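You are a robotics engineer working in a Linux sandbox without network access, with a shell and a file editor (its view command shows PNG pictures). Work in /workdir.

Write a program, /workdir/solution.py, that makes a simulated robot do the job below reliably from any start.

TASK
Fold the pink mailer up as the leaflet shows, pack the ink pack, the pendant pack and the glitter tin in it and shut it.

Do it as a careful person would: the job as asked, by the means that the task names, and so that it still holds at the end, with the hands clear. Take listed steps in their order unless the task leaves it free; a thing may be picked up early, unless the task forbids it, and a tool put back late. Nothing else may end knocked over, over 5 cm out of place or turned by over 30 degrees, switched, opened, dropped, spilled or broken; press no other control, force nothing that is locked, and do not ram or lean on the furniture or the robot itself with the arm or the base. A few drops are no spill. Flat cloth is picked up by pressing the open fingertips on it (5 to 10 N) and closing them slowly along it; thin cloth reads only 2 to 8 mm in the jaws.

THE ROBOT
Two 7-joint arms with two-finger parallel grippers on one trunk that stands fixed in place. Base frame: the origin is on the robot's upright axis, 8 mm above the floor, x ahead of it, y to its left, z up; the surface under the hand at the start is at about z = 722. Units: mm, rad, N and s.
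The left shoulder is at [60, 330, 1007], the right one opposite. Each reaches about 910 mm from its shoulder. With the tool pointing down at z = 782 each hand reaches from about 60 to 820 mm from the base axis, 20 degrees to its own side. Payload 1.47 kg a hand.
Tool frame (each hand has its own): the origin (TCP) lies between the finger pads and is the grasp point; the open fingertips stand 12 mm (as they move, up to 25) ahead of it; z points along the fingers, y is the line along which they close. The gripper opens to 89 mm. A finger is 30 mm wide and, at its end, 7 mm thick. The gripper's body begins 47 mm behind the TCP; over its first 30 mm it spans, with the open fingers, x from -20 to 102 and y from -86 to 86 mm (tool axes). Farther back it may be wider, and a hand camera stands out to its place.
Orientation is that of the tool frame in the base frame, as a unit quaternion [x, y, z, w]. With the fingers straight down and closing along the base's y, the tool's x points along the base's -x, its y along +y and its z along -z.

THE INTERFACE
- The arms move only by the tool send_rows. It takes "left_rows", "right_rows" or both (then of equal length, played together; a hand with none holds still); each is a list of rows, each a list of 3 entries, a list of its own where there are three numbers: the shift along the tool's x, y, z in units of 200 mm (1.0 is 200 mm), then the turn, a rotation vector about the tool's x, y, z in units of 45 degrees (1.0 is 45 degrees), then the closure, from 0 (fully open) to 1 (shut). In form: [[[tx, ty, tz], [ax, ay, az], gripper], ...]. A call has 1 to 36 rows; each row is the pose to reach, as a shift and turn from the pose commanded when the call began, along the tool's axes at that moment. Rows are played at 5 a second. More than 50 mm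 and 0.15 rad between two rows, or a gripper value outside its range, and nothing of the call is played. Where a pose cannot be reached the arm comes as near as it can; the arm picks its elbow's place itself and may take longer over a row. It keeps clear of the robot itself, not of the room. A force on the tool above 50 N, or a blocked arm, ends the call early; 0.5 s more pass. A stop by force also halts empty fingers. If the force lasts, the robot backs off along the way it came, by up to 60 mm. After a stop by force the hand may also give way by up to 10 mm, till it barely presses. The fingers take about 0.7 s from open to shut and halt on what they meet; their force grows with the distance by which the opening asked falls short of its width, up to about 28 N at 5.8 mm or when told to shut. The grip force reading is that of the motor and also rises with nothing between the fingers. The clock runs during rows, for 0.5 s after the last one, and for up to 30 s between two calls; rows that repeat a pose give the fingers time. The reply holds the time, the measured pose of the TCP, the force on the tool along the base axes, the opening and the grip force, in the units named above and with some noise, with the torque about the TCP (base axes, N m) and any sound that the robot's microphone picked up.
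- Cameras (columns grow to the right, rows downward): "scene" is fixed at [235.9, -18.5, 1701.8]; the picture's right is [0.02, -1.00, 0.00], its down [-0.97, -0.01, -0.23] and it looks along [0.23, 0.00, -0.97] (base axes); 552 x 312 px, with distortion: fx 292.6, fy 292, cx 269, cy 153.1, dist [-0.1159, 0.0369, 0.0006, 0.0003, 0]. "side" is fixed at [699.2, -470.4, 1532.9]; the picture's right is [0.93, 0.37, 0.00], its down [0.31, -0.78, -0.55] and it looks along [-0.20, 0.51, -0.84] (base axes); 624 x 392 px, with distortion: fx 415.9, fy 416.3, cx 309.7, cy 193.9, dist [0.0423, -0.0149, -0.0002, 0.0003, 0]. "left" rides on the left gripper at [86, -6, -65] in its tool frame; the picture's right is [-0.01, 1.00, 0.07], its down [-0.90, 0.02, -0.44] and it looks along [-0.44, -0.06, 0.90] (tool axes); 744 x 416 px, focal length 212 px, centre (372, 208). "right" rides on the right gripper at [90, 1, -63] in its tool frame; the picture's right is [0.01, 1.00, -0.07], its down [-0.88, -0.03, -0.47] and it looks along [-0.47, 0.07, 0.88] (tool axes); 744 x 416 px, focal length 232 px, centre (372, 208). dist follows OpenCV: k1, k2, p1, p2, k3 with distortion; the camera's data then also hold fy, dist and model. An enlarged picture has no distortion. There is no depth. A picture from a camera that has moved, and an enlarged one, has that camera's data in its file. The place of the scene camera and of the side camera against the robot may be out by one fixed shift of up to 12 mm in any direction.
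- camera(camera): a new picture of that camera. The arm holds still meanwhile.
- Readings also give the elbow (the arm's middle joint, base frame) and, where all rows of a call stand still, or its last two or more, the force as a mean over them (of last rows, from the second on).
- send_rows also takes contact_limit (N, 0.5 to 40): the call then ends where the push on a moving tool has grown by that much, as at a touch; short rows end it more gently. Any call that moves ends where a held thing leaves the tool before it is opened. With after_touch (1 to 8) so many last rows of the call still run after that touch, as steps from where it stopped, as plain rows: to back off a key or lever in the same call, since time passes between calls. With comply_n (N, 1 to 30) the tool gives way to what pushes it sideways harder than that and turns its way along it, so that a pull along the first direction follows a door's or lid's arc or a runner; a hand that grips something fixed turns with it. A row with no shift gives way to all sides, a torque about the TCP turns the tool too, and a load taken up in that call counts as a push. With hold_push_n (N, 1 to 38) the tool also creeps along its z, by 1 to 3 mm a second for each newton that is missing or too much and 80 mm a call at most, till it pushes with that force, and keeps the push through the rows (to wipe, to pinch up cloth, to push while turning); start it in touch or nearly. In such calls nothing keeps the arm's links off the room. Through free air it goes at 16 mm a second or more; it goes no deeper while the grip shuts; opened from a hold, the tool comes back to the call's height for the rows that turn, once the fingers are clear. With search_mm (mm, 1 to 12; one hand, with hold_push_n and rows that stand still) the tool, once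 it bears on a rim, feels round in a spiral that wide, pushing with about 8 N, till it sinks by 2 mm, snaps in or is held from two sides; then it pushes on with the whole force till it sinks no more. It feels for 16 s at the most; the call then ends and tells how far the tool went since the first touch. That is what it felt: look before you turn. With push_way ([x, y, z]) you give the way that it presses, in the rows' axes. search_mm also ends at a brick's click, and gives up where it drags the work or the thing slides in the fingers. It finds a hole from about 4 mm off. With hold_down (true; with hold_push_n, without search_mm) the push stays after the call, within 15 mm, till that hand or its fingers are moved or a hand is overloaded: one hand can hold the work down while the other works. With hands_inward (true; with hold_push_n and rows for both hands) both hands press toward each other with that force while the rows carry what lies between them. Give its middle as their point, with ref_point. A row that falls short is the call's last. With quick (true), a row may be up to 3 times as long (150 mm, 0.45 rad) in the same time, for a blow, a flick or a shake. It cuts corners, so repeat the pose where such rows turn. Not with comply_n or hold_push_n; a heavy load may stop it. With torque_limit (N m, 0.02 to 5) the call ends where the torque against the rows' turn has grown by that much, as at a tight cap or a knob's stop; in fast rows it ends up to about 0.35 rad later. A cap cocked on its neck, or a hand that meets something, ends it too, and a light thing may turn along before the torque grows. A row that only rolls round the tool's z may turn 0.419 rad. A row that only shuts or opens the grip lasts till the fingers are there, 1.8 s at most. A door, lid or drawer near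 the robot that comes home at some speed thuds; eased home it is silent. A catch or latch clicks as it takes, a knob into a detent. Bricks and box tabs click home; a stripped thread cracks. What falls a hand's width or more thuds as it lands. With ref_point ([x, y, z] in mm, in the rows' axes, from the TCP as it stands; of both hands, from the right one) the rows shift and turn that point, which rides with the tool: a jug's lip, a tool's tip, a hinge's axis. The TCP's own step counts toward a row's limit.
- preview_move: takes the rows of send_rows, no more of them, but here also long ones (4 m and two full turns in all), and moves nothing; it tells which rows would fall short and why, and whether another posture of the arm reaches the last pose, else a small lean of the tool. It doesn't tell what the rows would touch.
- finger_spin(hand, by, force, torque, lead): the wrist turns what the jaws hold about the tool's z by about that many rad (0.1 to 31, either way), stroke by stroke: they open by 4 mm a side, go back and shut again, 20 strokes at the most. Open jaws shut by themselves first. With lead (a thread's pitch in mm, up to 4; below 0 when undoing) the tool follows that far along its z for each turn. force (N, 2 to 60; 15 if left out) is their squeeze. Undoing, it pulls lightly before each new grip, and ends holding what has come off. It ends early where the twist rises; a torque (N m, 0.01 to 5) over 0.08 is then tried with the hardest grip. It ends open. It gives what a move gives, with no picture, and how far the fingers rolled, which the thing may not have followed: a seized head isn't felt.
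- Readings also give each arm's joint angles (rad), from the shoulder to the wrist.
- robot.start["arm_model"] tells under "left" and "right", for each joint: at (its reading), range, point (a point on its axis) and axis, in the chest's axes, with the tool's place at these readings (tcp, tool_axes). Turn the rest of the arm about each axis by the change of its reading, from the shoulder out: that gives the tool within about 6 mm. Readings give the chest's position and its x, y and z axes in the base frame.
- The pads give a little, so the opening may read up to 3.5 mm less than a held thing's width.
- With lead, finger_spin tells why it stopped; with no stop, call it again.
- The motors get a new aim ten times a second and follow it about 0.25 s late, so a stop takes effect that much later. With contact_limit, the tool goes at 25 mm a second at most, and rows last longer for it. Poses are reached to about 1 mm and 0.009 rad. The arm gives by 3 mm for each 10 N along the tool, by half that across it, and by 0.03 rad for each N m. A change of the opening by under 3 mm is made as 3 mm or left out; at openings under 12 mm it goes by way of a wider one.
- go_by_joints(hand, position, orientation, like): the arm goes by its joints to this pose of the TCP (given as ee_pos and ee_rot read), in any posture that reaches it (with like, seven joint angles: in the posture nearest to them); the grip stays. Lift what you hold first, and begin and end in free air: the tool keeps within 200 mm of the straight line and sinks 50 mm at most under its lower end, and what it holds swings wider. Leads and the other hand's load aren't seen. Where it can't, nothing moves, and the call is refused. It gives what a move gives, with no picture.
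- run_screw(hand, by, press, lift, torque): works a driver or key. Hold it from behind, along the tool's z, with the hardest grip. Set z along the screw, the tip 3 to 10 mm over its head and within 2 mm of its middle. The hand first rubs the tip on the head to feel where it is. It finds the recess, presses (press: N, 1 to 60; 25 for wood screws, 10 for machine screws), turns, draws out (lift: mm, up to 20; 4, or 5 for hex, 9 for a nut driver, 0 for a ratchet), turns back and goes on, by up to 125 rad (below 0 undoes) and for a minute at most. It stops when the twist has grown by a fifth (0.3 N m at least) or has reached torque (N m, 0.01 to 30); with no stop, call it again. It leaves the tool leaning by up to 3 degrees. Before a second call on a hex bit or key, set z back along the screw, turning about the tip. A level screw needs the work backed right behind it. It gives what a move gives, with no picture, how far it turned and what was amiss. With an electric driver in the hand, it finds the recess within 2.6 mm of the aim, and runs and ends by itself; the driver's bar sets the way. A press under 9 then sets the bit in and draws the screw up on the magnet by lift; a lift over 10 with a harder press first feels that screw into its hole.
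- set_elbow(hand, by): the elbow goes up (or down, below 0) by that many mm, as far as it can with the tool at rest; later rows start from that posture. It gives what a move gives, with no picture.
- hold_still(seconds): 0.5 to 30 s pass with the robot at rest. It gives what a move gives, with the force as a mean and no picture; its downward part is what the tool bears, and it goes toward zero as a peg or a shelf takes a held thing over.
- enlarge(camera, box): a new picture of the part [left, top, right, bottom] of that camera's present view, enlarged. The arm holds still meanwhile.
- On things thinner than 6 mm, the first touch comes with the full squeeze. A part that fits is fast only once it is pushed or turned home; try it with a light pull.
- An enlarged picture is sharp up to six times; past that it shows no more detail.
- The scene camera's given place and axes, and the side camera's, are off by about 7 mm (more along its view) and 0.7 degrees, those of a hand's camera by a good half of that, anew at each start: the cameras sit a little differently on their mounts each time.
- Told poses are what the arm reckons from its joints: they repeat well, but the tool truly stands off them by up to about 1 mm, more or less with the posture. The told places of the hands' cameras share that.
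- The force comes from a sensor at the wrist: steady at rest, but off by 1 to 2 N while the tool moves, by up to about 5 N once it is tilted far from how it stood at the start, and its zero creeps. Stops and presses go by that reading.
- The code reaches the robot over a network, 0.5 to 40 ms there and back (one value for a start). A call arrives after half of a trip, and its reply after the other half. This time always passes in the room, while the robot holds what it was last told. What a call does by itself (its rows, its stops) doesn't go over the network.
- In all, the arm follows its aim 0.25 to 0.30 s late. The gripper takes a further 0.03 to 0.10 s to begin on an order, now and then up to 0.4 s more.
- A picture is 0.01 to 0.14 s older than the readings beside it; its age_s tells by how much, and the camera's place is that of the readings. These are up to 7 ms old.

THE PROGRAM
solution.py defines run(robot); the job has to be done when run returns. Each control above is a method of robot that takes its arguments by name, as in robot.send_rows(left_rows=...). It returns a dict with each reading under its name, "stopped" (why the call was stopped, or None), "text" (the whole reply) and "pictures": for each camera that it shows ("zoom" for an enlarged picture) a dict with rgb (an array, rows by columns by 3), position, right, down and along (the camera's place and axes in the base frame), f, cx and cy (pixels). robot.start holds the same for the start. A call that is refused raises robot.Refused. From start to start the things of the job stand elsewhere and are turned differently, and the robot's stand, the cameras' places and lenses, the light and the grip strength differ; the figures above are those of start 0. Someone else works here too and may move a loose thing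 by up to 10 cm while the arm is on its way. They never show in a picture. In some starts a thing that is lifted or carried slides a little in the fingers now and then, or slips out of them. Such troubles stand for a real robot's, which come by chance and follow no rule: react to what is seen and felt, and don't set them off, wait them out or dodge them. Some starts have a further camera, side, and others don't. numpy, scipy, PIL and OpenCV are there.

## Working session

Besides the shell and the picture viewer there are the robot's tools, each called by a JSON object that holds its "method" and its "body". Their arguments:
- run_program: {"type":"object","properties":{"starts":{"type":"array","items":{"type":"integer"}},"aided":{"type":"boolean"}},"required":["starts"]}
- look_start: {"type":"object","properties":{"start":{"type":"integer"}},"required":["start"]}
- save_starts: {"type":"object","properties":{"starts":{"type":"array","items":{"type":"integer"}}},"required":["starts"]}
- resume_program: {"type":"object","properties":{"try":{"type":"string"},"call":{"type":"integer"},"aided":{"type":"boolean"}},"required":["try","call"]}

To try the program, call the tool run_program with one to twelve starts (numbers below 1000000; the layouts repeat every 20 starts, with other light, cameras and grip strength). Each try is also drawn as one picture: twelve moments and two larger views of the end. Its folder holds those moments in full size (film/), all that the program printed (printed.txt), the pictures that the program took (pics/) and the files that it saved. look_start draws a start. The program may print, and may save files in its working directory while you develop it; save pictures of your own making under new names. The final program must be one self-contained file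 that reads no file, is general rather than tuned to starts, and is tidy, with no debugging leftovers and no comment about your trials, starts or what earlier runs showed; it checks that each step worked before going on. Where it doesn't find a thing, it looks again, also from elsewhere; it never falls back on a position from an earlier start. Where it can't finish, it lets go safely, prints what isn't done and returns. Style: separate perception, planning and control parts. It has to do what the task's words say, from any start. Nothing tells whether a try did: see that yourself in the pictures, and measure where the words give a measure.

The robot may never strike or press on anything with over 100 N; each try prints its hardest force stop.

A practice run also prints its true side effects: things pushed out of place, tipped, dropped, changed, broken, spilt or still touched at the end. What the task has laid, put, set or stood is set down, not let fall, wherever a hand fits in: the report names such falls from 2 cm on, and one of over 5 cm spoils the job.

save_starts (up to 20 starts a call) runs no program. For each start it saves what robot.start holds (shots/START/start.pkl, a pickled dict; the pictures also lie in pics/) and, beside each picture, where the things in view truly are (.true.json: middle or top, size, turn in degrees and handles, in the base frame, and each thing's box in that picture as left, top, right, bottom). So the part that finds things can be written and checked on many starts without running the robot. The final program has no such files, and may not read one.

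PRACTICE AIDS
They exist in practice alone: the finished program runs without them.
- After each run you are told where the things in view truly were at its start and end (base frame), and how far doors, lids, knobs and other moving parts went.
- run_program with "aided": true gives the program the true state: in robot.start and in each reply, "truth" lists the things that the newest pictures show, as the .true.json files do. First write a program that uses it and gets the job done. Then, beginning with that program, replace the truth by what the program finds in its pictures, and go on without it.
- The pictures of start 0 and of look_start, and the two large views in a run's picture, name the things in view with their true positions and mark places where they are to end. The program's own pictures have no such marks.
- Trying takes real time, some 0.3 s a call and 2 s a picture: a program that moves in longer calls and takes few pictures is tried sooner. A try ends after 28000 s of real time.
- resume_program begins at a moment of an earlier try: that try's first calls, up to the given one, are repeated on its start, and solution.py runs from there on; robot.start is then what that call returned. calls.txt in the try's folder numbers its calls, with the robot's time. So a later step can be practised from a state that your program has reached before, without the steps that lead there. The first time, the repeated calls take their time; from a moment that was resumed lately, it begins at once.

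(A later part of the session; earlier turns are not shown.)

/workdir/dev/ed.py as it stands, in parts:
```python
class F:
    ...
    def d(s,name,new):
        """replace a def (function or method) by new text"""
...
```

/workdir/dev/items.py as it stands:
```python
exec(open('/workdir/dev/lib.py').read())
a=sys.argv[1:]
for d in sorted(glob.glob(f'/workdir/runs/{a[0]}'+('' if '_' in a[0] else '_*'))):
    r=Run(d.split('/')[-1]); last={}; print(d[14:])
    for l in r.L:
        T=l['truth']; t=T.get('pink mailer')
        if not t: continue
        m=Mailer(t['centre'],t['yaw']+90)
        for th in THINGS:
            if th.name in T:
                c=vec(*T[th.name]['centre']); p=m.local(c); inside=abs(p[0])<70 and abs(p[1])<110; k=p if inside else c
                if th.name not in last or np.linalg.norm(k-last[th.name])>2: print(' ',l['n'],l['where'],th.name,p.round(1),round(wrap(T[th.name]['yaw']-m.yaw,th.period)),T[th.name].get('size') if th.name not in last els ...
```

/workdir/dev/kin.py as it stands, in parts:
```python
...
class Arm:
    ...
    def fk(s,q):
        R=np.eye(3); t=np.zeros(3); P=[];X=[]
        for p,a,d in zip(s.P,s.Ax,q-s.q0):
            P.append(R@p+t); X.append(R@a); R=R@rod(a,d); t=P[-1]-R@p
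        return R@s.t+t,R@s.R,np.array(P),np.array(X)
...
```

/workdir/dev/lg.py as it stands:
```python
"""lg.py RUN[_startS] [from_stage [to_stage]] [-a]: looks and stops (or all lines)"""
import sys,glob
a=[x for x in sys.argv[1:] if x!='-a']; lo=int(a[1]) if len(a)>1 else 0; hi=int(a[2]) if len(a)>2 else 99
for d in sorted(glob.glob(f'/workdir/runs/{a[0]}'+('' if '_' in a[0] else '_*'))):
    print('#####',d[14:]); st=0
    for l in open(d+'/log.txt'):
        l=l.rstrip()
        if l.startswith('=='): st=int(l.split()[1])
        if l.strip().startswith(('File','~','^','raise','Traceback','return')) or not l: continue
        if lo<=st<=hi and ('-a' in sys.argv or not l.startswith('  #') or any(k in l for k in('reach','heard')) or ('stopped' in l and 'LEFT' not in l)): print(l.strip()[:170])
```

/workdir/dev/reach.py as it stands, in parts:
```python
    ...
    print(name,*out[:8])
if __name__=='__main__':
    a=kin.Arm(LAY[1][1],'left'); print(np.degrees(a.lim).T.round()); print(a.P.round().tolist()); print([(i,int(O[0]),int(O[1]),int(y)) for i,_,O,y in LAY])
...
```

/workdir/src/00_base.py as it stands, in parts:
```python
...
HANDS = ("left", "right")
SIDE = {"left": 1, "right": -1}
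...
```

View /workdir/runs/040_start12/film.png

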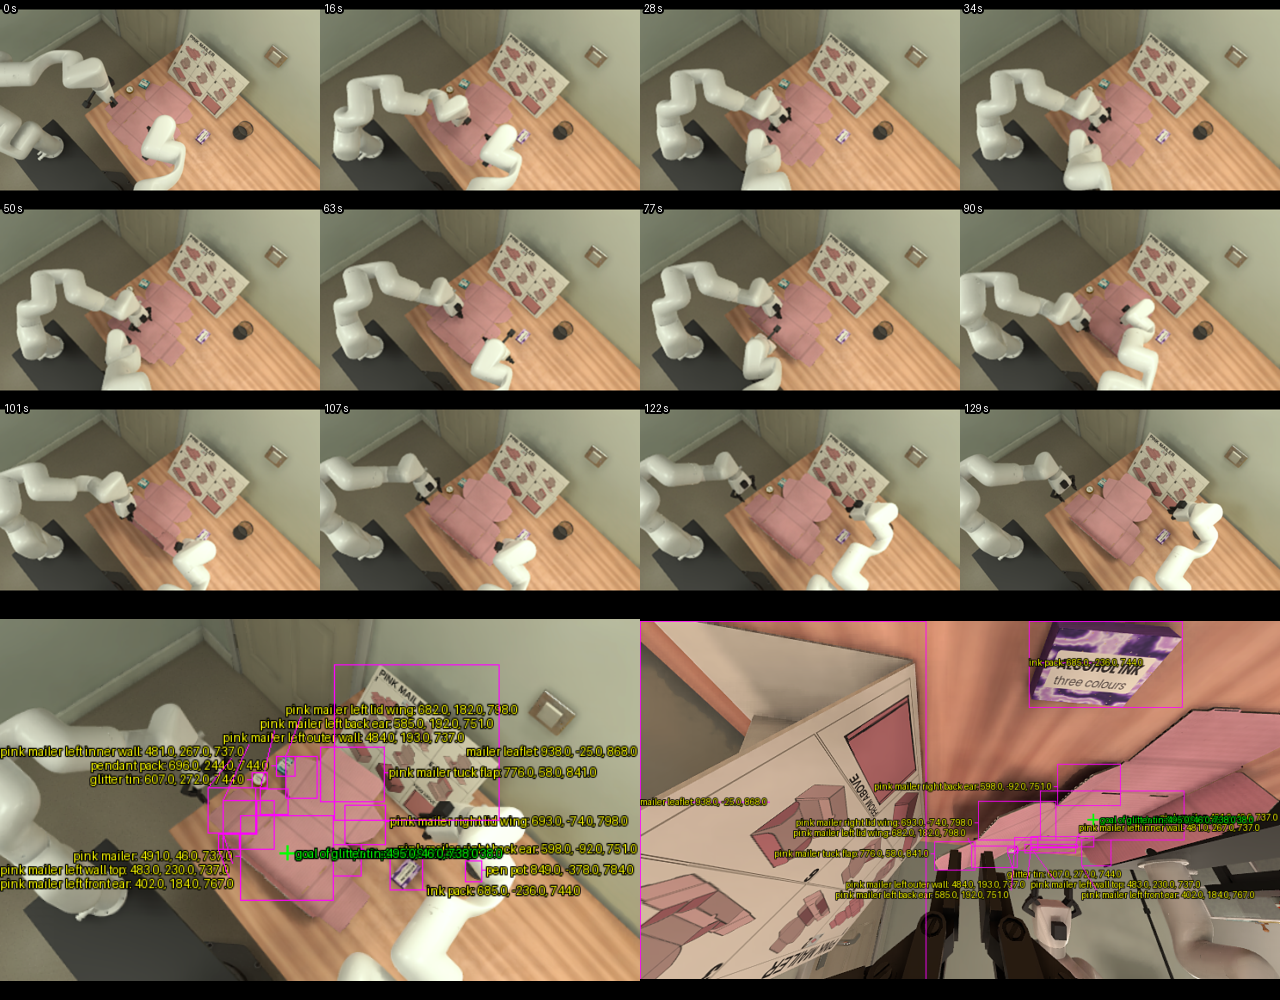

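View /workdir/runs/040_start16/film.png

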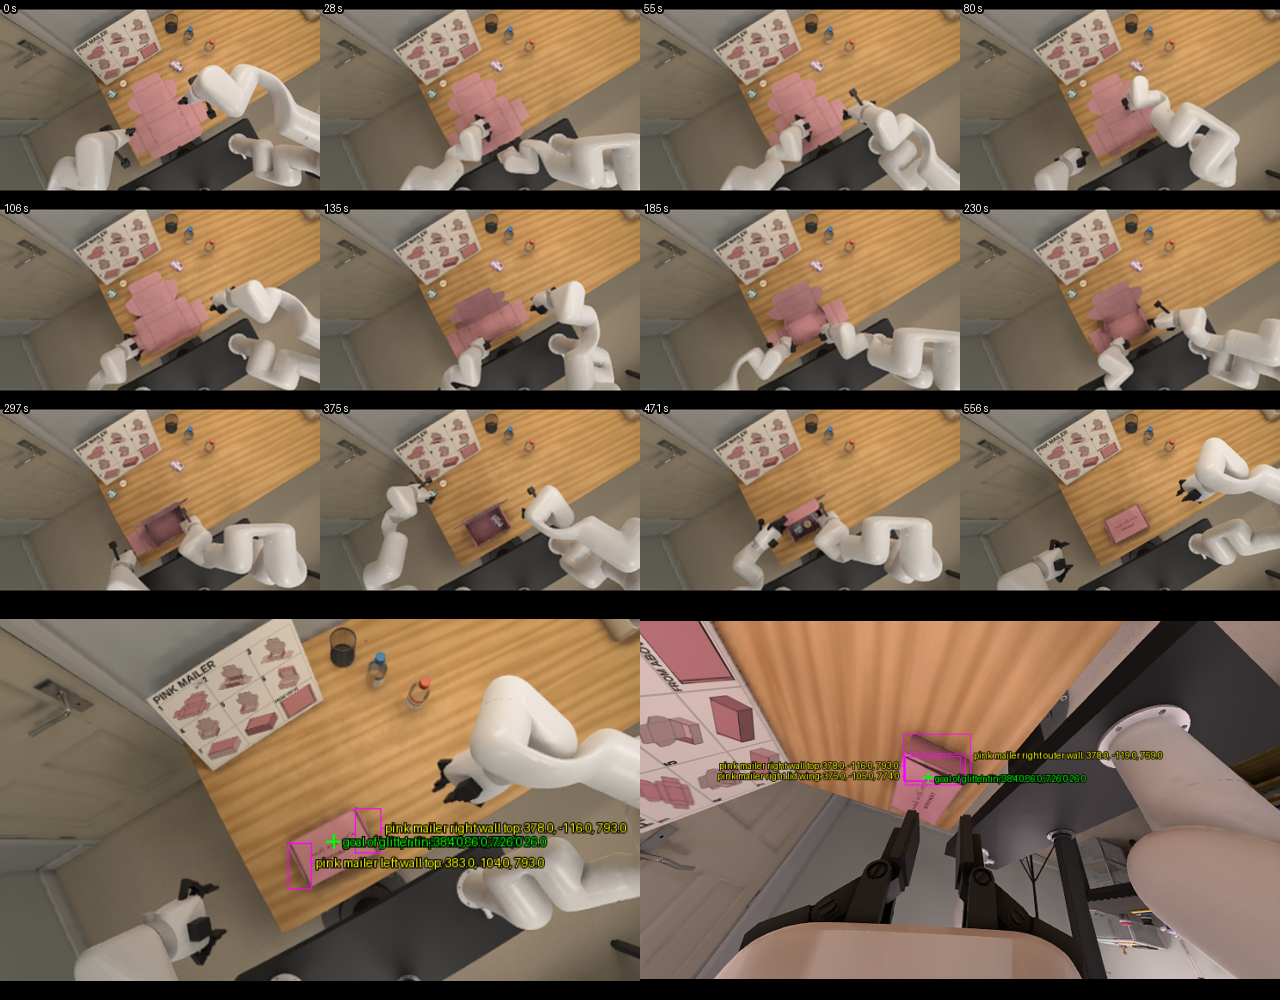

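```bash
cd /workdir && python3 dev/lg.py 040_start16 9 10 -a; python3 dev/lg.py 039_start3 10 10 -a; for r in 035 037; do python3 dev/lg.py ${r}_start12 0 0 | grep survey; done; cat dev/dry.py dev/kin.py dev/see.py
```

```text
##### 040_start16
== 9 bending the flap and the wings call 307 t=446.0 first=right
#310 LOOK bend_lid_flaps c0.77 364,-8,722 0.9 err -0.7,-0.7 -0.1
#311 bend_lid_flaps r -26,111,99 F -0,-0,0 gap 34.8
#312 grip_side_wall r -16,110,34 F 0,-0,-0 gap 9.5
#313 bend_lid_flaps r -16,110,34 F -0,0,0 gap 9.5
#314 bend_flap l 74,173,268 F -0,-0,-0 gap 36.0
#317 LOOK bend_flap c0.69 393,-8,722 0.4 err -0.2,-0.5 0.4
#318 bend_flap l 79,68,239 F -0,0,0 gap 36.0
#319 bend_flap l 49,67,214 e -6.8,-0.6,24.0 F -1,0,4 gap 7.2 stopped in row 21 (left hand): LEFT
#320 bend_flap l 55,67,190 F -2,-0,4 gap 6.8
#321 bend_flap l 53,68,222 F -0,0,0 gap 35.5
#322 bend_flap l 39,229,190 F 0,0,0 gap 35.5
#325 LOOK bend_flap c0.77 394,-10,722 0.5 err 1.3,-3.0 0.5 TF=61
#326 sweep_wing l 106,136,130 F 0,0,-0
#327 sweep_wing l 32,92,131 F 0,3,0
#328 sweep_wing l 35,199,170 F -0,0,-0
#331 LOOK sweep_wing c0.89 394,-11,722 0.3 err 0.9,-3.6 0.3 LLW=58/60
#332 pinch_wing l 54,159,139 F 0,-0,0 gap 48.0
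#333 pinch_wing l 54,65,140 F -1,1,0 gap 45.5
#334 pinch_wing l 68,65,140 F -1,-0,0 gap 11.2
#336 square_wing l 55,68,140 F 0,1,0 gap 44.8
#337 square_wing l -40,191,150 F 0,-0,0 gap 54.8
#340 LOOK square_wing c0.87 393,-9,722 0.4 err 0.1,-1.7 0.4 LLW=89/99
#341 bend_lid_flaps r -17,110,34 F -0,-0,-0 gap 34.5
#342 bend_lid_flaps r -20,209,150 F -0,-0,-0 gap 34.5
#343 grip_front_wall l -71,44,37 F -0,0,0 gap 43.5
#344 grip_front_wall l -71,45,38 e 0.6,0.1,2.0 F -2,1,5 gap 3.2
#347 LOOK grip_front_wall c0.81 393,-8,722 0.2 err 0.4,-1.3 0.2 FW=91/90 LLW=90/99
#348 sweep_wing r 106,136,132 F -0,-0,-0 oF -2,0,6
#349 sweep_wing r 33,92,131 F -0,2,-0 oF 0,1,4
#350 sweep_wing r 35,200,170 F -1,1,-0 oF -1,3,6
#353 LOOK sweep_wing c0.81 394,-8,722 0.7 err 0.4,-3.0 -0.3 LLW=90/99 RLW=57/57
== 10 shutting the lid call 353 t=513.4 first=right
#354 pinch_wing r 53,159,155 F -0,-0,-0 gap 48.0 oF -1,1,6
#355 pinch_wing r 55,74,156 F -1,1,0 gap 45.2 oF -0,2,5
#356 pinch_wing r 68,73,156 F -1,1,0 gap 12.5 oF -0,2,5
#357 leave_front_wall l -74,44,37 F -0,-0,0 gap 44.0
#358 leave_front_wall l -72,70,108 F 0,-0,1 gap 44.0
#361 LOOK leave_front_wall c0.80 396,-7,723 0.8 err 0.6,-2.2 -0.2 FW=91/90 LLW=90/99
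#362 shut_lid l -60,200,240 F -1,0,0
#363 shut_lid r 2,72,123 e -0.4,-1.2,1.9 F -0,-1,3 gap 13.2
#366 LOOK shut_lid c0.81 390,-4,723 -1.3 err 0.3,-2.0 -0.3 L=45/45 LLW=92/99
#367 shut_lid l -29,-11,133 e 0.4,1.6,-1.2 F -0,0,0
#368 shut_lid l -9,-12,114 e 1.5,-0.7,2.7 F -2,1,4 gap 77.5 stopped in row 12 (right hand): LEFT
#369 shut_lid l -9,-12,113 F -0,-1,6 gap 78.5
#370 shut_lid l -20,-11,82 F -3,-0,3 gap 78.0
#370 shut_lid r -10,73,95 F 2,1,1 gap 13.2
#371 shut_lid r -11,73,94 F 1,2,2 gap 16.8
#372 shut_lid r -34,150,101 F -0,-0,-0 gap 15.5 oF -2,-1,4
#373 shut_lid l -41,-12,67 e 2.3,-0.0,2.4 F 1,0,7
#374 shut_lid l -38,-13,63 e 5.5,-0.6,10.4 F -1,1,2 TOUCH
#375 shut_lid l -37,-13,85 F 0,-0,0
#376 shut_lid l -38,-13,134 F 0,0,0
#377 shut_lid r -11,240,190 F -0,-0,-0 gap 15.5
#377 shut_lid l -10,239,189 F 0,-0,0
#380 LOOK shut_lid c0.91 381,-7,723 -1.1 err 0.9,-0.5 -0.1 L=84 LLW=92/99
try: fn()
<run_path>.Trouble: the lid does not stay shut
#381  l 0,242,189 F 0,-0,1
#382  l 1,277,294 F -0,0,1
#383  r -2,237,190 F -0,-0,-0 gap 27.5
#384  r -2,271,295 F -0,0,-1 gap 27.5
##### 039_start3
== 10 shutting the lid call 359 t=508.2 first=left
#360 pinch_wing l 53,161,155 F 0,1,3 gap 47.6
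#361 pinch_wing l 55,73,156 F -1,2,4 gap 44.9
#362 pinch_wing l 69,73,156 F -0,2,3 gap 10.8 oF -1,2,4
#363 leave_front_wall r -73,46,36 F 0,-0,0 gap 43.9 oF -0,1,3
#364 leave_front_wall r -72,69,108 F 0,-0,0 gap 43.9 oF -0,1,3
#367 LOOK leave_front_wall c0.76 464,19,728 -0.4 err 1.7,1.2 -0.4 FW=84/90 LBE=85/90 LWT=94/88 RFE=83/90 RWT=96/91 RIW=83/88
#368 shut_lid r -61,200,240 F -1,-0,-0 oF -0,1,3
#369 shut_lid l 2,72,124 e -0.8,-1.0,2.9 F 0,2,6 gap 11.3
#372 LOOK shut_lid c0.78 459,14,728 1.5 err -0.3,-0.5 -0.5 L=46/46 LFE=84/90 LBE=85/90
#373 shut_lid r -28,-12,134 F 0,-0,-0 oF 0,1,5
#374 shut_lid r -9,-13,114 e 1.4,-1.5,3.1 F -2,-1,5 gap 77.5
#375 shut_lid r -14,-12,106 e 5.2,-0.5,23.8 F -2,1,3 gap 77.3 oF 2,2,4 stopped in row 3 (left hand): LEFT
#375 shut_lid l 1,74,115 e 10.7,1.1,19.8 F 2,2,4 gap 10.8 stopped in row 3 (left hand): LEFT
#376 shut_lid r -20,-12,82 F -3,0,3 gap 77.5 oF 3,2,3
#376 shut_lid l -10,74,96 F 3,2,3 gap 10.8 oF -3,0,3
#377 shut_lid l -11,73,94 F 2,2,4 gap 16.8 oF -3,1,4
#378 shut_lid l -34,150,102 F 0,2,2 gap 15.6 oF -1,-1,4
#379 shut_lid r -42,-12,64 F 0,1,4
#380 shut_lid r -39,-12,57 e 4.2,-0.1,3.9 F 3,1,10
#381 shut_lid r -44,-12,73 e -4.7,0.1,-5.5 F -0,-0,-0
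#382 shut_lid r -39,-12,128 F -0,-0,-0
#383 shut_lid l -9,240,190 F -0,0,1 gap 15.6
#383 shut_lid r -10,239,190 F 0,0,-0
#386 LOOK shut_lid c0.87 457,17,728 3.7 err 0.0,-1.1 -0.3 L=89 LFE=83/90 LBE=83/90 RFE=82/90 RIW=83/89
#15 LOOK survey 407,116,734 -19.3 err 0.3,-0.1 -0.3
#15 LOOK survey 407,116,734 -19.3 err 0.3,-0.1 -0.3
"""Kinematic dry run of the job: catches code errors, hand-hand/table/panel contacts of the non-finger parts and joint limits."""
from lib import *
import lib,coll,kin,inspect
class Fake:
    class Refused(Exception): pass
    def __init__(s,st):
        s.start=st; s.r={k:v for k,v in st.items()}; s.t=0; s.n=0; s.rows=[]
    def hold_still(s,**k): pass
    def send_rows(s,left_rows=None,right_rows=None,**k):
        s.n+=1; base={h:(vec(*s.r[h+'_ee_pos']),Rotation.from_quat(s.r[h+'_ee_rot']).as_matrix()) for h in HANDS}; s.t+=.5+.2*len(left_rows or right_rows)
        fr=[f for f in inspect.stack(0) if f.filename.endswith('50_job.py') and f.function!='both'][0]; s.r=dict(s.r,stopped=None,text='')
        for i in range(len(left_rows or right_rows)):
            for h,rows in(('left',left_rows),('right',right_rows)):
                if rows:
                    p,R=base[h]; p1=p+R@rows[i][0]*200; R1=Rotation.from_matrix(R)*Rotation.from_rotvec(vec(*rows[i][1])*45,degrees=True)
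                    assert np.linalg.norm(p1-s.r[h+'_ee_pos'])<50 and (Rotation.from_quat(s.r[h+'_ee_rot']).inv()*R1).magnitude()<.15
                    s.r[h+'_ee_pos'],s.r[h+'_ee_rot'],s.r[h+'_finger_gap']=p1,R1.as_quat(),max(89*(1-rows[i][2]),s.thick or {'grip_side_wall':9,'pinch_side_wall':9,'attempt':3}.get(fr.function,0))
                    s.job.rig.readings=s.r; s.rows.append((f'{fr.function}:{fr.lineno}',h,{n:x.measured() for n,x in s.job.rig.hands.items()},s.job.mailer))
                    if 'contact_limit' in k and s.job.rig.hands[h].reached.tip[2]<=3: s.r['stopped']=f'row {i+1}'; return s.r
        return s.r
def dry(i):
    _,st,O,yaw=LAY[i]; f=Fake(st); f.thick=0; job=f.job=Job(f); M=Mailer(O,yaw)
    T={t['name']:t for g in glob.glob(f'/workdir/shots/{i}/pics/*.true.json') for t in json.load(open(g))['things']}
    job.view=lambda *a:None; lib.sweep_for_mailer=lambda *a:(1,M); lib.learn_colours=lambda *a:0; lib.calibrate=lambda *a:M
    lib.spot_thing=lambda v,t,mid,reach,*a:Sighting(1,mid if reach==40 else vec(*T[t.name]['centre'][:2],O[2]),T[t.name]['yaw'])
    def look(e=None,*a,**k): job.rig.frame=job.mailer.bent(e or {}); return job.mailer.bends
    job.look=look; pk=job.pack
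    def pack(t,*a): f.thick=t.width; pk(t,*a); f.thick=0; T[t.name]['centre']=O
    job.pack=pack; job.is_packed=lambda *a:True
    for k,(n,fn) in enumerate(job.stages()): fn()
    return f
LAY=list(kin.layouts())
if sys.argv[1]=='c':
    f=dry(int(sys.argv[2])); print(f.n,'calls',f.t,'s',f.job.first.name); out={}
    for w,h,P,m in f.rows:
        wp=lambda p:(m.local(p.tip),m.axes.T@p.axes,1-p.gap/89)
        ang={''.join(x[0] for x in k.replace('outer','o w').replace('ledge','w t').replace('inner','i w').replace('wing','l w').split()).upper():v for k,v in m.bends.items() if ' ' in k}|dict(FW=m.bends['front'],BW=m.bends['back'],L=m.bends['lid'],TF=m.bends['flap'])
        far=np.linalg.norm(P['left'].tip-P['right'].tip)>260
        for k,d in coll.near(wp(P[h]),ang,4,None if far else wp(P[OTHER[h]])).items():
            if not k.startswith(('tip','fing')) or 'other' in k: out.setdefault((w,h[0]),set()).add(k.replace('+','').replace('-',''))
    for k,v in out.items(): print(*k,*sorted(v))
elif sys.argv[1]=='p':
    out={}
    for i in map(int,sys.argv[2:]):
        f=dry(i)
        for w,h,P,m in f.rows:
            p=P[h]; S=vec(60,330*SIDE[h],1007); c=p.tip-272*p.axes[:,2]; d=np.linalg.norm(c-S)
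            pts=np.vstack([block_points(b) for b in hand_blocks(p.gap)[:6]])@p.axes.T+p.tip; low=pts[pts[:,2]<1060]
            b=np.linalg.norm((low-S)[:,:2],axis=1).min() if len(low) else 999
            e=p.axes.T@(S+vec(-30,50*SIDE[h],285)-c); q7=abs(np.degrees(np.arctan2(e[1],e[0])))
            tag=f"{i}{'F' if h==f.job.first.name else 'S'}"
            for k,v,lim in(('d',d,235),('b',b,160),('q',q7,22)):
                if v<lim: o=out.setdefault(w,{}); o[k,tag]=min(o.get((k,tag),999),v)
    for w,o in sorted(out.items(),key=lambda e:int(e[0].split(':')[1])): print(w,*[f'{k}{v:.0f}@{t}' for (k,t),v in sorted(o.items())])
import numpy as np,pickle,json
from scipy.spatial.transform import Rotation as Rot
A=lambda *a: np.array(a,float); rad=np.radians
def rod(a,t):
    K=np.array([[0,-a[2],a[1]],[a[2],0,-a[0]],[-a[1],a[0],0]]); return np.eye(3)+np.sin(t)*K+(1-np.cos(t))*K@K
def rot(axis,deg):
    axis=np.array(axis,float); return rod(axis/np.linalg.norm(axis),rad(deg))
def frame(z,x):
    z=np.array(z,float); z/=np.linalg.norm(z); x=np.array(x,float); x=x-z*(x@z); x/=np.linalg.norm(x)
    return np.c_[x,np.cross(z,x),z]
def DN(deg): return frame([0,0,-1],[np.cos(rad(deg)),np.sin(rad(deg)),0])
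class Arm:
    def __init__(s,start,h):
        m=start['arm_model'][h]; s.q0=A(*m['at']); s.lim=np.array(m['range']); s.P=np.array(m['point'])+start['chest position']; s.Ax=np.array(m['axis']); s.Ax/=np.linalg.norm(s.Ax,axis=1)[:,None]
        s.t=A(*m['tcp'])+start['chest position']; s.R=np.array(m['tool_axes']).T
    def fk(s,q):
        R=np.eye(3); t=np.zeros(3); P=[];X=[]
        for p,a,d in zip(s.P,s.Ax,q-s.q0):
            P.append(R@p+t); X.append(R@a); R=R@rod(a,d); t=P[-1]-R@p
        return R@s.t+t,R@s.R,np.array(P),np.array(X)
    def ik(s,p,R,q,n=60,free7=False):
        q=q.copy()
        for i in range(n):
            t,Rt,P,X=s.fk(q); e=np.r_[(p-t)/300,Rot.from_matrix(R@Rt.T).as_rotvec()]
            err=np.linalg.norm(e)
            if err<1e-3: break
            J=np.r_[np.cross(X,t-P).T/300,X.T]
            q+=J.T@np.linalg.solve(J@J.T+1e-3*np.eye(6),e*min(1,.15/err))
            k=6 if free7 else 7
            q[:k]=np.clip(q,*s.lim.T)[:k]
        return q,err
def layouts():
    for i in range(20):
        st=pickle.load(open(f'/workdir/shots/{i}/start.pkl','rb'))
        m=[t for t in json.load(open(f'/workdir/shots/{i}/pics/000_scene.true.json'))['things'] if t['name']=='pink mailer'][0]
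        yield i,st,A(*m['centre'][:2],m['foot_top_z'][0]),m['yaw']+90
"""see.py RUN_startS N [t|n]: the views of a look with the found (or true, or no) borders"""
exec(open('/workdir/dev/lib.py').read())
r=Run(sys.argv[1]); l,vs=r.look(int(sys.argv[2])); m=Mailer(*l['after'])
if 't' in sys.argv[3:]: m=m.bent(tb(l))
if 'n' in sys.argv[3:]: m=None
montage([overlay(v,m,min(1.3,416/v.rgb.shape[0])) for v in vs],2)
```

```bash
cd /workdir
python3 dev/items.py 040_start16; cat dev/lib.py dev/ed.py; cd dev; cat > arms.py <<'E'
from lib import *
import kin
st=pickle.load(open('/workdir/shots/0/start.pkl','rb')); ARM={h:kin.Arm(st,h) for h in HANDS}
def segs(h,q):
    t,R,P,X=ARM[h].fk(np.array(q)); z=R[:,2]
    foot=lambda p,a,x:p+a*((x-p)@a)
    S=foot(P[0],X[0],P[1]); E=foot(P[3],X[3],S); Wc=foot(P[4],X[4],P[5]); E2=foot(P[4],X[4],E); J=foot(t,z,Wc)
    return dict(up=(S,E),fore=(E2,Wc),l6=(Wc,J),l7=(J-z*40,t-z*150),grip=(t-z*150,t-z*60),cam=(t+R@(60,0,-90),t+R@(100,0,-80))),(S,E,Wc)
def sd(a,b):
    s=np.linspace(0,1,25)[:,None]; return np.linalg.norm((a[0]+s*(a[1]-a[0]))[:,None]-(b[0]+s*(b[1]-b[0])),axis=-1).min()
def swivel(h,S,E,Wc):
    n=(Wc-S)/np.linalg.norm(Wc-S); up=W-n*(n@W); up/=np.linalg.norm(up); o=np.cross(up,n)*SIDE[h]; return np.degrees(np.arctan2((E-S)@o,(E-S)@up))
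def pairs(ql,qr):
    a,b=segs('left',ql)[0],segs('right',qr)[0]; return {(i,j):sd(a[i],b[j]) for i in a for j in b}
if __name__=='__main__':
    print({k:np.round(np.linalg.norm(v[1]-v[0])) for k,v in segs('left',ARM['left'].q0)[0].items()},np.degrees(ARM['left'].lim).round().tolist())
    best={}
    for f in sorted(glob.glob('/workdir/runs/*/q.txt')):
        bad={int(m[1]):m[2] for m in re.finditer(r'#(\d+) .*out of reach.*: the arm (.*?);',open(f.replace('q.txt','log.txt')).read())}; sw=[]; last=None
        for l in open(f):
            w=l.split(); q=np.array(w[-14:],float); n=int(w[0]); d=pairs(q[:7],q[7:]); g=[segs(h,x)[1] for h,x in zip(HANDS,(q[:7],q[7:]))]; sw.append([swivel(h,*x) for h,x in zip(HANDS,g)])
            if n in bad and (last is None or n>last+4): print(f[14:25],n,bad[n],[(*k,round(v)) for k,v in sorted(d.items(),key=lambda e:e[1])[:5]],[round(np.linalg.norm(x[2]-x[0])) for x in g],np.round(sw[-1]))
            if n in bad: last=n
            if not any(abs(n-b)<4 for b in bad):
                for k,v in d.items(): k=tuple(sorted(k)); best[k]=min(best.get(k,(999,)),(round(v),f[14:25],n))
        print(f[14:25],'swivel pct',np.percentile(sw,[2,25,50,75,98],axis=0).T.round().tolist())
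    print(sorted((v,k) for k,v in best.items())[:12])
E
python3 arms.py
```

```text
040_start16
  21 pin ink pack [ 313.9 -222.6    7. ] 21 [79.0, 47.0, 18.0]
  21 pin pendant pack [344.2 219.    7. ] 22 [48.0, 48.0, 18.0]
  21 pin glitter tin [368.8 127.5   6. ] 6 [47.0, 47.0, 16.0]
  236 bring_alongside ink pack [ -11.  -230.8   34. ] 0 
  249 pack_things ink pack [ -1.1 -61.   10. ] 8 
  266 bring_alongside pendant pack [-24.  230.5  36. ] -1 
  279 pack_things pendant pack [-16.9  63.3  10. ] -2 
  296 bring_alongside glitter tin [-23.  228.4  34. ] 5 
  306 pack_things ink pack [ -2.1 -63.   10. ] 9 
  306 pack_things glitter tin [-18.1  -3.7   9. ] 6 
  317 bend_flap pendant pack [-20.  63.  10.] 0 
  347 grip_front_wall ink pack [  0. -62.  10.] 9 
  366 shut_lid ink pack [ -1.9 -63.   10. ] 8 
  380 shut_lid ink pack [ -2.9 -65.1  10. ] 9 
"""exec the src modules into this namespace + debugging helpers"""
import glob,pickle,json,time,sys
for _f in sorted(glob.glob('/workdir/src/*.py')): exec(compile(open(_f).read(),_f,'exec'))
np.set_printoptions(precision=2,suppress=True,linewidth=200)
def overlay(view,m,k=1.):
    im=cv2.resize(np.uint8(view.rgb[...,::-1]*np.where(view.robot[...,None],(1,.8,.6),1)),None,fx=k,fy=k,interpolation=cv2.INTER_CUBIC if k>1 else cv2.INTER_AREA)
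    b=borders(view,m); ms=border_misses(view,b,3)
    for p,d in zip(b.pixel,ms):
        if not np.isnan(d): cv2.circle(im,tuple(np.int32(((p+.5)*k-.5)*16)),16,(0,255,0) if abs(d)<1.5 else (0,255,255) if np.isfinite(d) else (255,0,0),-1,cv2.LINE_AA,4)
    return im
def montage(ims,n,f='/workdir/v/b.png'):
    H=max(i.shape[0] for i in ims); Wd=max(i.shape[1] for i in ims)
    ims=[np.pad(i,((0,H-i.shape[0]),(0,Wd-i.shape[1]),(0,0))) for i in ims]; ims+=[ims[0]*0]*(-len(ims)%n)
    cv2.imwrite(f,np.vstack([np.hstack(ims[i:i+n]) for i in range(0,len(ims),n)]))
def parts_of(r):
    out=[]
    for h in HANDS:
        R=Rotation.from_quat(r[h+'_ee_rot']).as_matrix(); t=vec(*r[h+'_ee_pos'])+R[:,2]*TIP
        out+=[block_points(b)@R.T+t for b in hand_blocks(min(89,max(0,r[h+'_finger_gap'])))]
    return out
def overlay(view,m,k=1.):
    im=cv2.resize(np.uint8(view.rgb[...,::-1]*np.where(np.isnan(view.clear),(1,.8,.6),1)),None,fx=k,fy=k,interpolation=cv2.INTER_CUBIC if k>1 else cv2.INTER_AREA)
    if m is None: return im
    b=borders(view,m); ms=border_misses(view,b,3)
    for p,d,s in zip(b.pixel,ms,b.scale):
        if not np.isnan(d): cv2.circle(im,tuple(np.int32(((p+.5)*k-.5)*16)),24,(0,255,0) if abs(d)<1.5*max(1,s) else (0,255,255) if np.isfinite(d) else (255,0,0),-1,cv2.LINE_AA,4)
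    return im
class Run:
    def __init__(s,name):
        s.d=f'/workdir/runs/{name}/'; s.S,s.L=pickle.load(open(s.d+'data.pkl','rb'))
        ns=[int(l.split()[0]) for l in open(s.d+'calls.txt') if l.split()[-1]=='enlarge']
        fs=sorted(glob.glob(s.d+'pics/*_zoom.png'),key=lambda f:int(f.split('/')[-1].split('_')[0]))
        s.f=dict(zip(ns[::-1],fs[::-1])); s.cams={}
        for k,c in s.S[max(s.S)]['cams'].items(): s.cams[k]=Camera(k); vars(s.cams[k]).update(c)
    def view(s,v): return View(s.cams[v['cam']],dict(v['pic'],rgb=cv2.imread(s.f[v['n']])[...,::-1]),v['parts'])
    def look(s,n):
        l=next(l for l in s.L if l['n']==n); return l,[s.view(v) for v in l['views']]
TRUE={'front wall':'front','back wall':'back','lid':'lid','tuck flap':'flap'}
for _h in HANDS: TRUE|={f'{_h} {a}':f'{_h} {b}' for a,b in(('front ear',)*2,('back ear',)*2,('outer wall','outer'),('wall top','ledge'),('inner wall','inner'),('lid wing','wing'))}
def tb(l): return {TRUE[k]:t['now'] for k,t in l['truth'].items() if k in TRUE and t.get('now') is not None}
def shot(i):
    st=pickle.load(open(f'/workdir/shots/{i}/start.pkl','rb')); vs=[]
    T={t['name']:t for g in glob.glob(f'/workdir/shots/{i}/pics/*.true.json') for t in json.load(open(g))['things']}
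    for c in ('scene',)+HANDS:
        p=dict(st['pictures'][c])
        if p.get('dist') is not None:
            K=np.array([[p['f'],0,p['cx']-.5],[0,p['f'],p['cy']-.5],[0,0,1.]]); p['rgb']=cv2.undistort(np.uint8(p['rgb']),K,np.array(p['dist']))
        vs.append(View(Camera(c),p,parts_of(st)))
    t=T['pink mailer']; return st,vs,T,Mailer((*t['centre'][:2],t['foot_top_z'][0]),t['yaw']+90)
class F:
    def __init__(s,n):
        import glob; s.p=glob.glob(f'/workdir/src/{n}*')[0] if n[0].isdigit() else '/workdir/'+n; s.s=open(s.p).read()
    def r(s,a,b,n=1):
        assert s.s.count(a)==n or (n==0 and a in s.s),(s.s.count(a),a); s.s=s.s.replace(a,b); open(s.p,'w').write(s.s); return s
    def d(s,name,new):
        """replace a def (function or method) by new text"""
        import ast
        n=[x for x in ast.walk(ast.parse(s.s)) if isinstance(x,(ast.FunctionDef,ast.ClassDef)) and x.name==name]; assert len(n)==1,(name,len(n))
        L=s.s.split('\n'); e=n[0].end_lineno
        if not new:
            while e<len(L) and not L[e].strip(): e+=1
        s.s='\n'.join(L[:n[0].lineno-1]+(new.strip('\n').split('\n') if new else [])+L[e:]); open(s.p,'w').write(s.s); return s
{'up': np.float64(298.0), 'fore': np.float64(343.0), 'l6': np.float64(76.0), 'l7': np.float64(137.0), 'grip': np.float64(90.0), 'cam': np.float64(41.0)} [[-175.0, 175.0], [-116.0, 118.0], [-175.0, 175.0], [-3.0, 181.0], [-175.0, 175.0], [-95.0, 178.0], [-175.0, 175.0]]
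038_start1/ swivel pct [[-21.0, -5.0, 16.0, 33.0, 52.0], [-50.0, -50.0, -36.0, -21.0, 20.0]]
039_start12 224 would meet the robot's body [('fore', 'fore', 87), ('fore', 'l6', 87), ('l6', 'fore', 105), ('l6', 'l6', 105), ('fore', 'l7', 115)] [247, 472] [-42.  53.]
039_start12 swivel pct [[-42.0, -8.0, -2.0, 7.0, 13.0], [-49.0, -4.0, 42.0, 48.0, 94.0]]
039_start16 swivel pct [[-61.0, -29.0, 9.0, 18.0, 83.0], [-45.0, -3.0, 1.0, 13.0, 37.0]]
039_start18 50 would meet the robot's body [('cam', 'grip', 194), ('cam', 'l7', 201), ('cam', 'fore', 224), ('cam', 'l6', 224), ('cam', 'cam', 242)] [145, 381] [  9. -23.]
039_start18 swivel pct [[-6.0, 12.0, 33.0, 43.0, 51.0], [-40.0, -26.0, -26.0, -26.0, -23.0]]
039_start3/ swivel pct [[-5.0, 39.0, 58.0, 86.0, 105.0], [-20.0, -7.0, 5.0, 31.0, 61.0]]
040_start12 94 is stretched [('grip', 'grip', 582), ('l7', 'grip', 602), ('fore', 'grip', 632), ('l6', 'grip', 632), ('grip', 'cam', 638)] [360, 649] [ 0. 16.]
040_start12 104 is stretched [('grip', 'grip', 618), ('l7', 'grip', 650), ('up', 'up', 660), ('grip', 'l7', 673), ('grip', 'cam', 677)] [358, 649] [-0. 20.]
040_start12 swivel pct [[-3.0, 0.0, 1.0, 5.0, 5.0], [-164.0, -0.0, 1.0, 1.0, 20.0]]
040_start15 45 would meet the other arm [('l7', 'fore', 80), ('l6', 'fore', 93), ('grip', 'fore', 131), ('l7', 'l6', 142), ('grip', 'l6', 142)] [443, 413] [-5. -6.]
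040_start15 swivel pct [[-73.0, -68.0, -8.0, -5.0, 13.0], [-10.0, -6.0, -6.0, -6.0, -2.0]]
040_start16 swivel pct [[-62.0, -42.0, -2.0, 17.0, 66.0], [-40.0, -2.0, 2.0, 17.0, 104.0]]
040_start18 60 would meet the other arm [('up', 'l7', 58), ('up', 'l6', 91), ('fore', 'l7', 102), ('fore', 'l6', 119), ('up', 'fore', 138)] [448, 420] [-32. -11.]
040_start18 71 would meet the other arm [('up', 'l7', 69), ('up', 'l6', 95), ('fore', 'l7', 106), ('fore', 'l6', 132), ('up', 'fore', 154)] [467, 428] [-31. -11.]
040_start18 swivel pct [[-32.0, -32.0, 12.0, 33.0, 51.0], [-40.0, -37.0, -31.0, -27.0, -11.0]]
[((75, '040_start15', 39), ('fore', 'l7')), ((84, '039_start12', 218), ('fore', 'fore')), ((84, '039_start12', 218), ('fore', 'l6')), ((101, '039_start12', 213), ('l6', 'l6')), ((107, '039_start12', 39), ('l6', 'l7')), ((117, '039_start12', 39), ('fore', 'grip')), ((117, '039_start12', 39), ('grip', 'l6')), ((121, '040_start18', 53), ('l7', 'up')), ((137, '039_start16', 50), ('cam', 'grip')), ((148, '039_start3/', 38), ('grip', 'grip')), ((153, '040_start18', 53), ('l6', 'up')), ((154, '039_start16', 50), ('cam', 'l7'))]
```

```bash
cd /workdir/dev; cat > sw.py <<'E'
from arms import *
last=np.zeros(2)
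for l in open(f'/workdir/runs/{sys.argv[1]}/q.txt'):
    w=l.split(); q=np.array(w[-14:],float); g=[segs(h,x)[1] for h,x in zip(HANDS,(q[:7],q[7:]))]; s=np.array([swivel(h,*x) for h,x in zip(HANDS,g)])
    if abs(s-last).max()>15: print(w[0],w[1][:14],*s.round().astype(int),'q7',*np.degrees(q[[6,13]]).round().astype(int),end=' | '); last=s
E
python3 sw.py 040_start16; echo; python3 sw.py 040_start18; echo; sed -n '58,68p' ../runs/040_start18/calls.txt; grep -n "^6[0-5] " ../runs/040_start18/q.txt
```

```text
4 survey 3 -19 q7 21 19 | 12 survey 8 23 q7 146 -145 | 22 raise_front_wa 18 0 q7 115 -111 | 58 raise_front_wa 42 30 q7 97 87 | 59 pin 41 -17 q7 97 77 | 65 grip_front_wal 15 -17 q7 131 76 | 73 crease_back_wa 23 31 q7 130 89 | 83 raise_back_wal 39 31 q7 114 89 | 90 raise_back_wal 28 -32 q7 103 56 | 91 raise_back_wal 28 -14 q7 102 96 | 94 raise_back_wal 28 -45 q7 102 37 | 105 fold_back_ear 15 -14 q7 122 7 | 107 fold_back_ear 15 7 q7 122 76 | 122 fold_ears 43 8 q7 111 78 | 134 fold_front_ear 58 0 q7 144 87 | 140 crease_side 88 0 q7 48 87 | 144 crease_side -24 0 q7 -60 86 | 145 crease_side -49 0 q7 -14 86 | 155 raise_side_wal -53 16 q7 63 77 | 163 crease_side -57 -16 q7 65 -42 | 165 crease_side -60 9 q7 70 -62 | 203 start_roll 16 5 q7 -16 -66 | 204 start_roll -23 5 q7 -59 -66 | 217 lock_second_si -42 0 q7 -6 -153 | 225 pick_up -42 42 q7 -6 -161 | 232 pick_up -42 14 q7 -6 -129 | 246 pack -42 -2 q7 -6 -157 | 255 pick_up 17 -2 q7 -65 -157 | 262 pick_up 0 -2 q7 23 -157 | 285 pick_up -22 -2 q7 -95 -157 | 298 set_in -40 -2 q7 19 -157 | 314 bend_flap 2 6 q7 45 -74 | 326 sweep_wing 18 6 q7 71 -74 | 328 sweep_wing -2 6 q7 40 -74 | 333 pinch_wing 15 6 q7 34 -74 | 337 square_wing -37 6 q7 65 -74 | 342 bend_lid_flaps -36 62 q7 65 -84 | 348 sweep_wing -37 81 q7 70 -59 | 372 shut_lid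 -34 111 q7 93 -130 | 377 shut_lid -21 40 q7 46 -74 | 
4 survey 14 -39 q7 -23 64 | 7 survey -26 -42 q7 14 107 | 12 survey 51 -37 q7 -175 140 | 26 lift_front_edg 34 -27 q7 -130 106 | 43 raise_front_wa 12 -27 q7 -28 107 | 47 pin -32 -40 q7 31 68 | 60 raise_front_wa -32 -11 q7 29 110 | 62 raise_front_wa -32 -37 q7 29 83 | 71 -1.986 -31 -11 q7 34 109 | 73 -1.986 -31 -37 q7 34 85 | 
58 81.4 s enlarge
59 82.9 s send_rows
60 84.3 s set_elbow
61 85.0 s send_rows
62 86.5 s set_elbow
63 87.2 s send_rows
64 88.0 s set_elbow
65 88.8 s send_rows
66 89.9 s send_rows
67 91.0 s send_rows
68 93.0 s send_rows
36:60 raise_front_wall -2.004 -0.724 2.218 2.023 1.133 1.164 0.506 -1.19 -0.264 2.37 2.142 -0.173 0.705 1.913
37:61 raise_front_wall -2.004 -0.724 2.218 2.023 1.133 1.164 0.506 -1.189 -0.264 2.368 2.142 -0.169 0.703 1.911
38:62 raise_front_wall -2.004 -0.724 2.218 2.023 1.133 1.164 0.506 -0.705 -0.648 1.817 2.124 0.489 0.77 1.445
39:63 raise_front_wall -2.004 -0.724 2.218 2.023 1.133 1.164 0.506 -0.707 -0.648 1.819 2.122 0.485 0.77 1.447
40:64 raise_front_wall -2.004 -0.724 2.218 2.023 1.133 1.164 0.506 -0.707 -0.648 1.819 2.124 0.485 0.77 1.447
41:65 raise_front_wall -2.004 -0.724 2.218 2.023 1.133 1.164 0.506 -0.707 -0.648 1.819 2.124 0.485 0.77 1.447
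```

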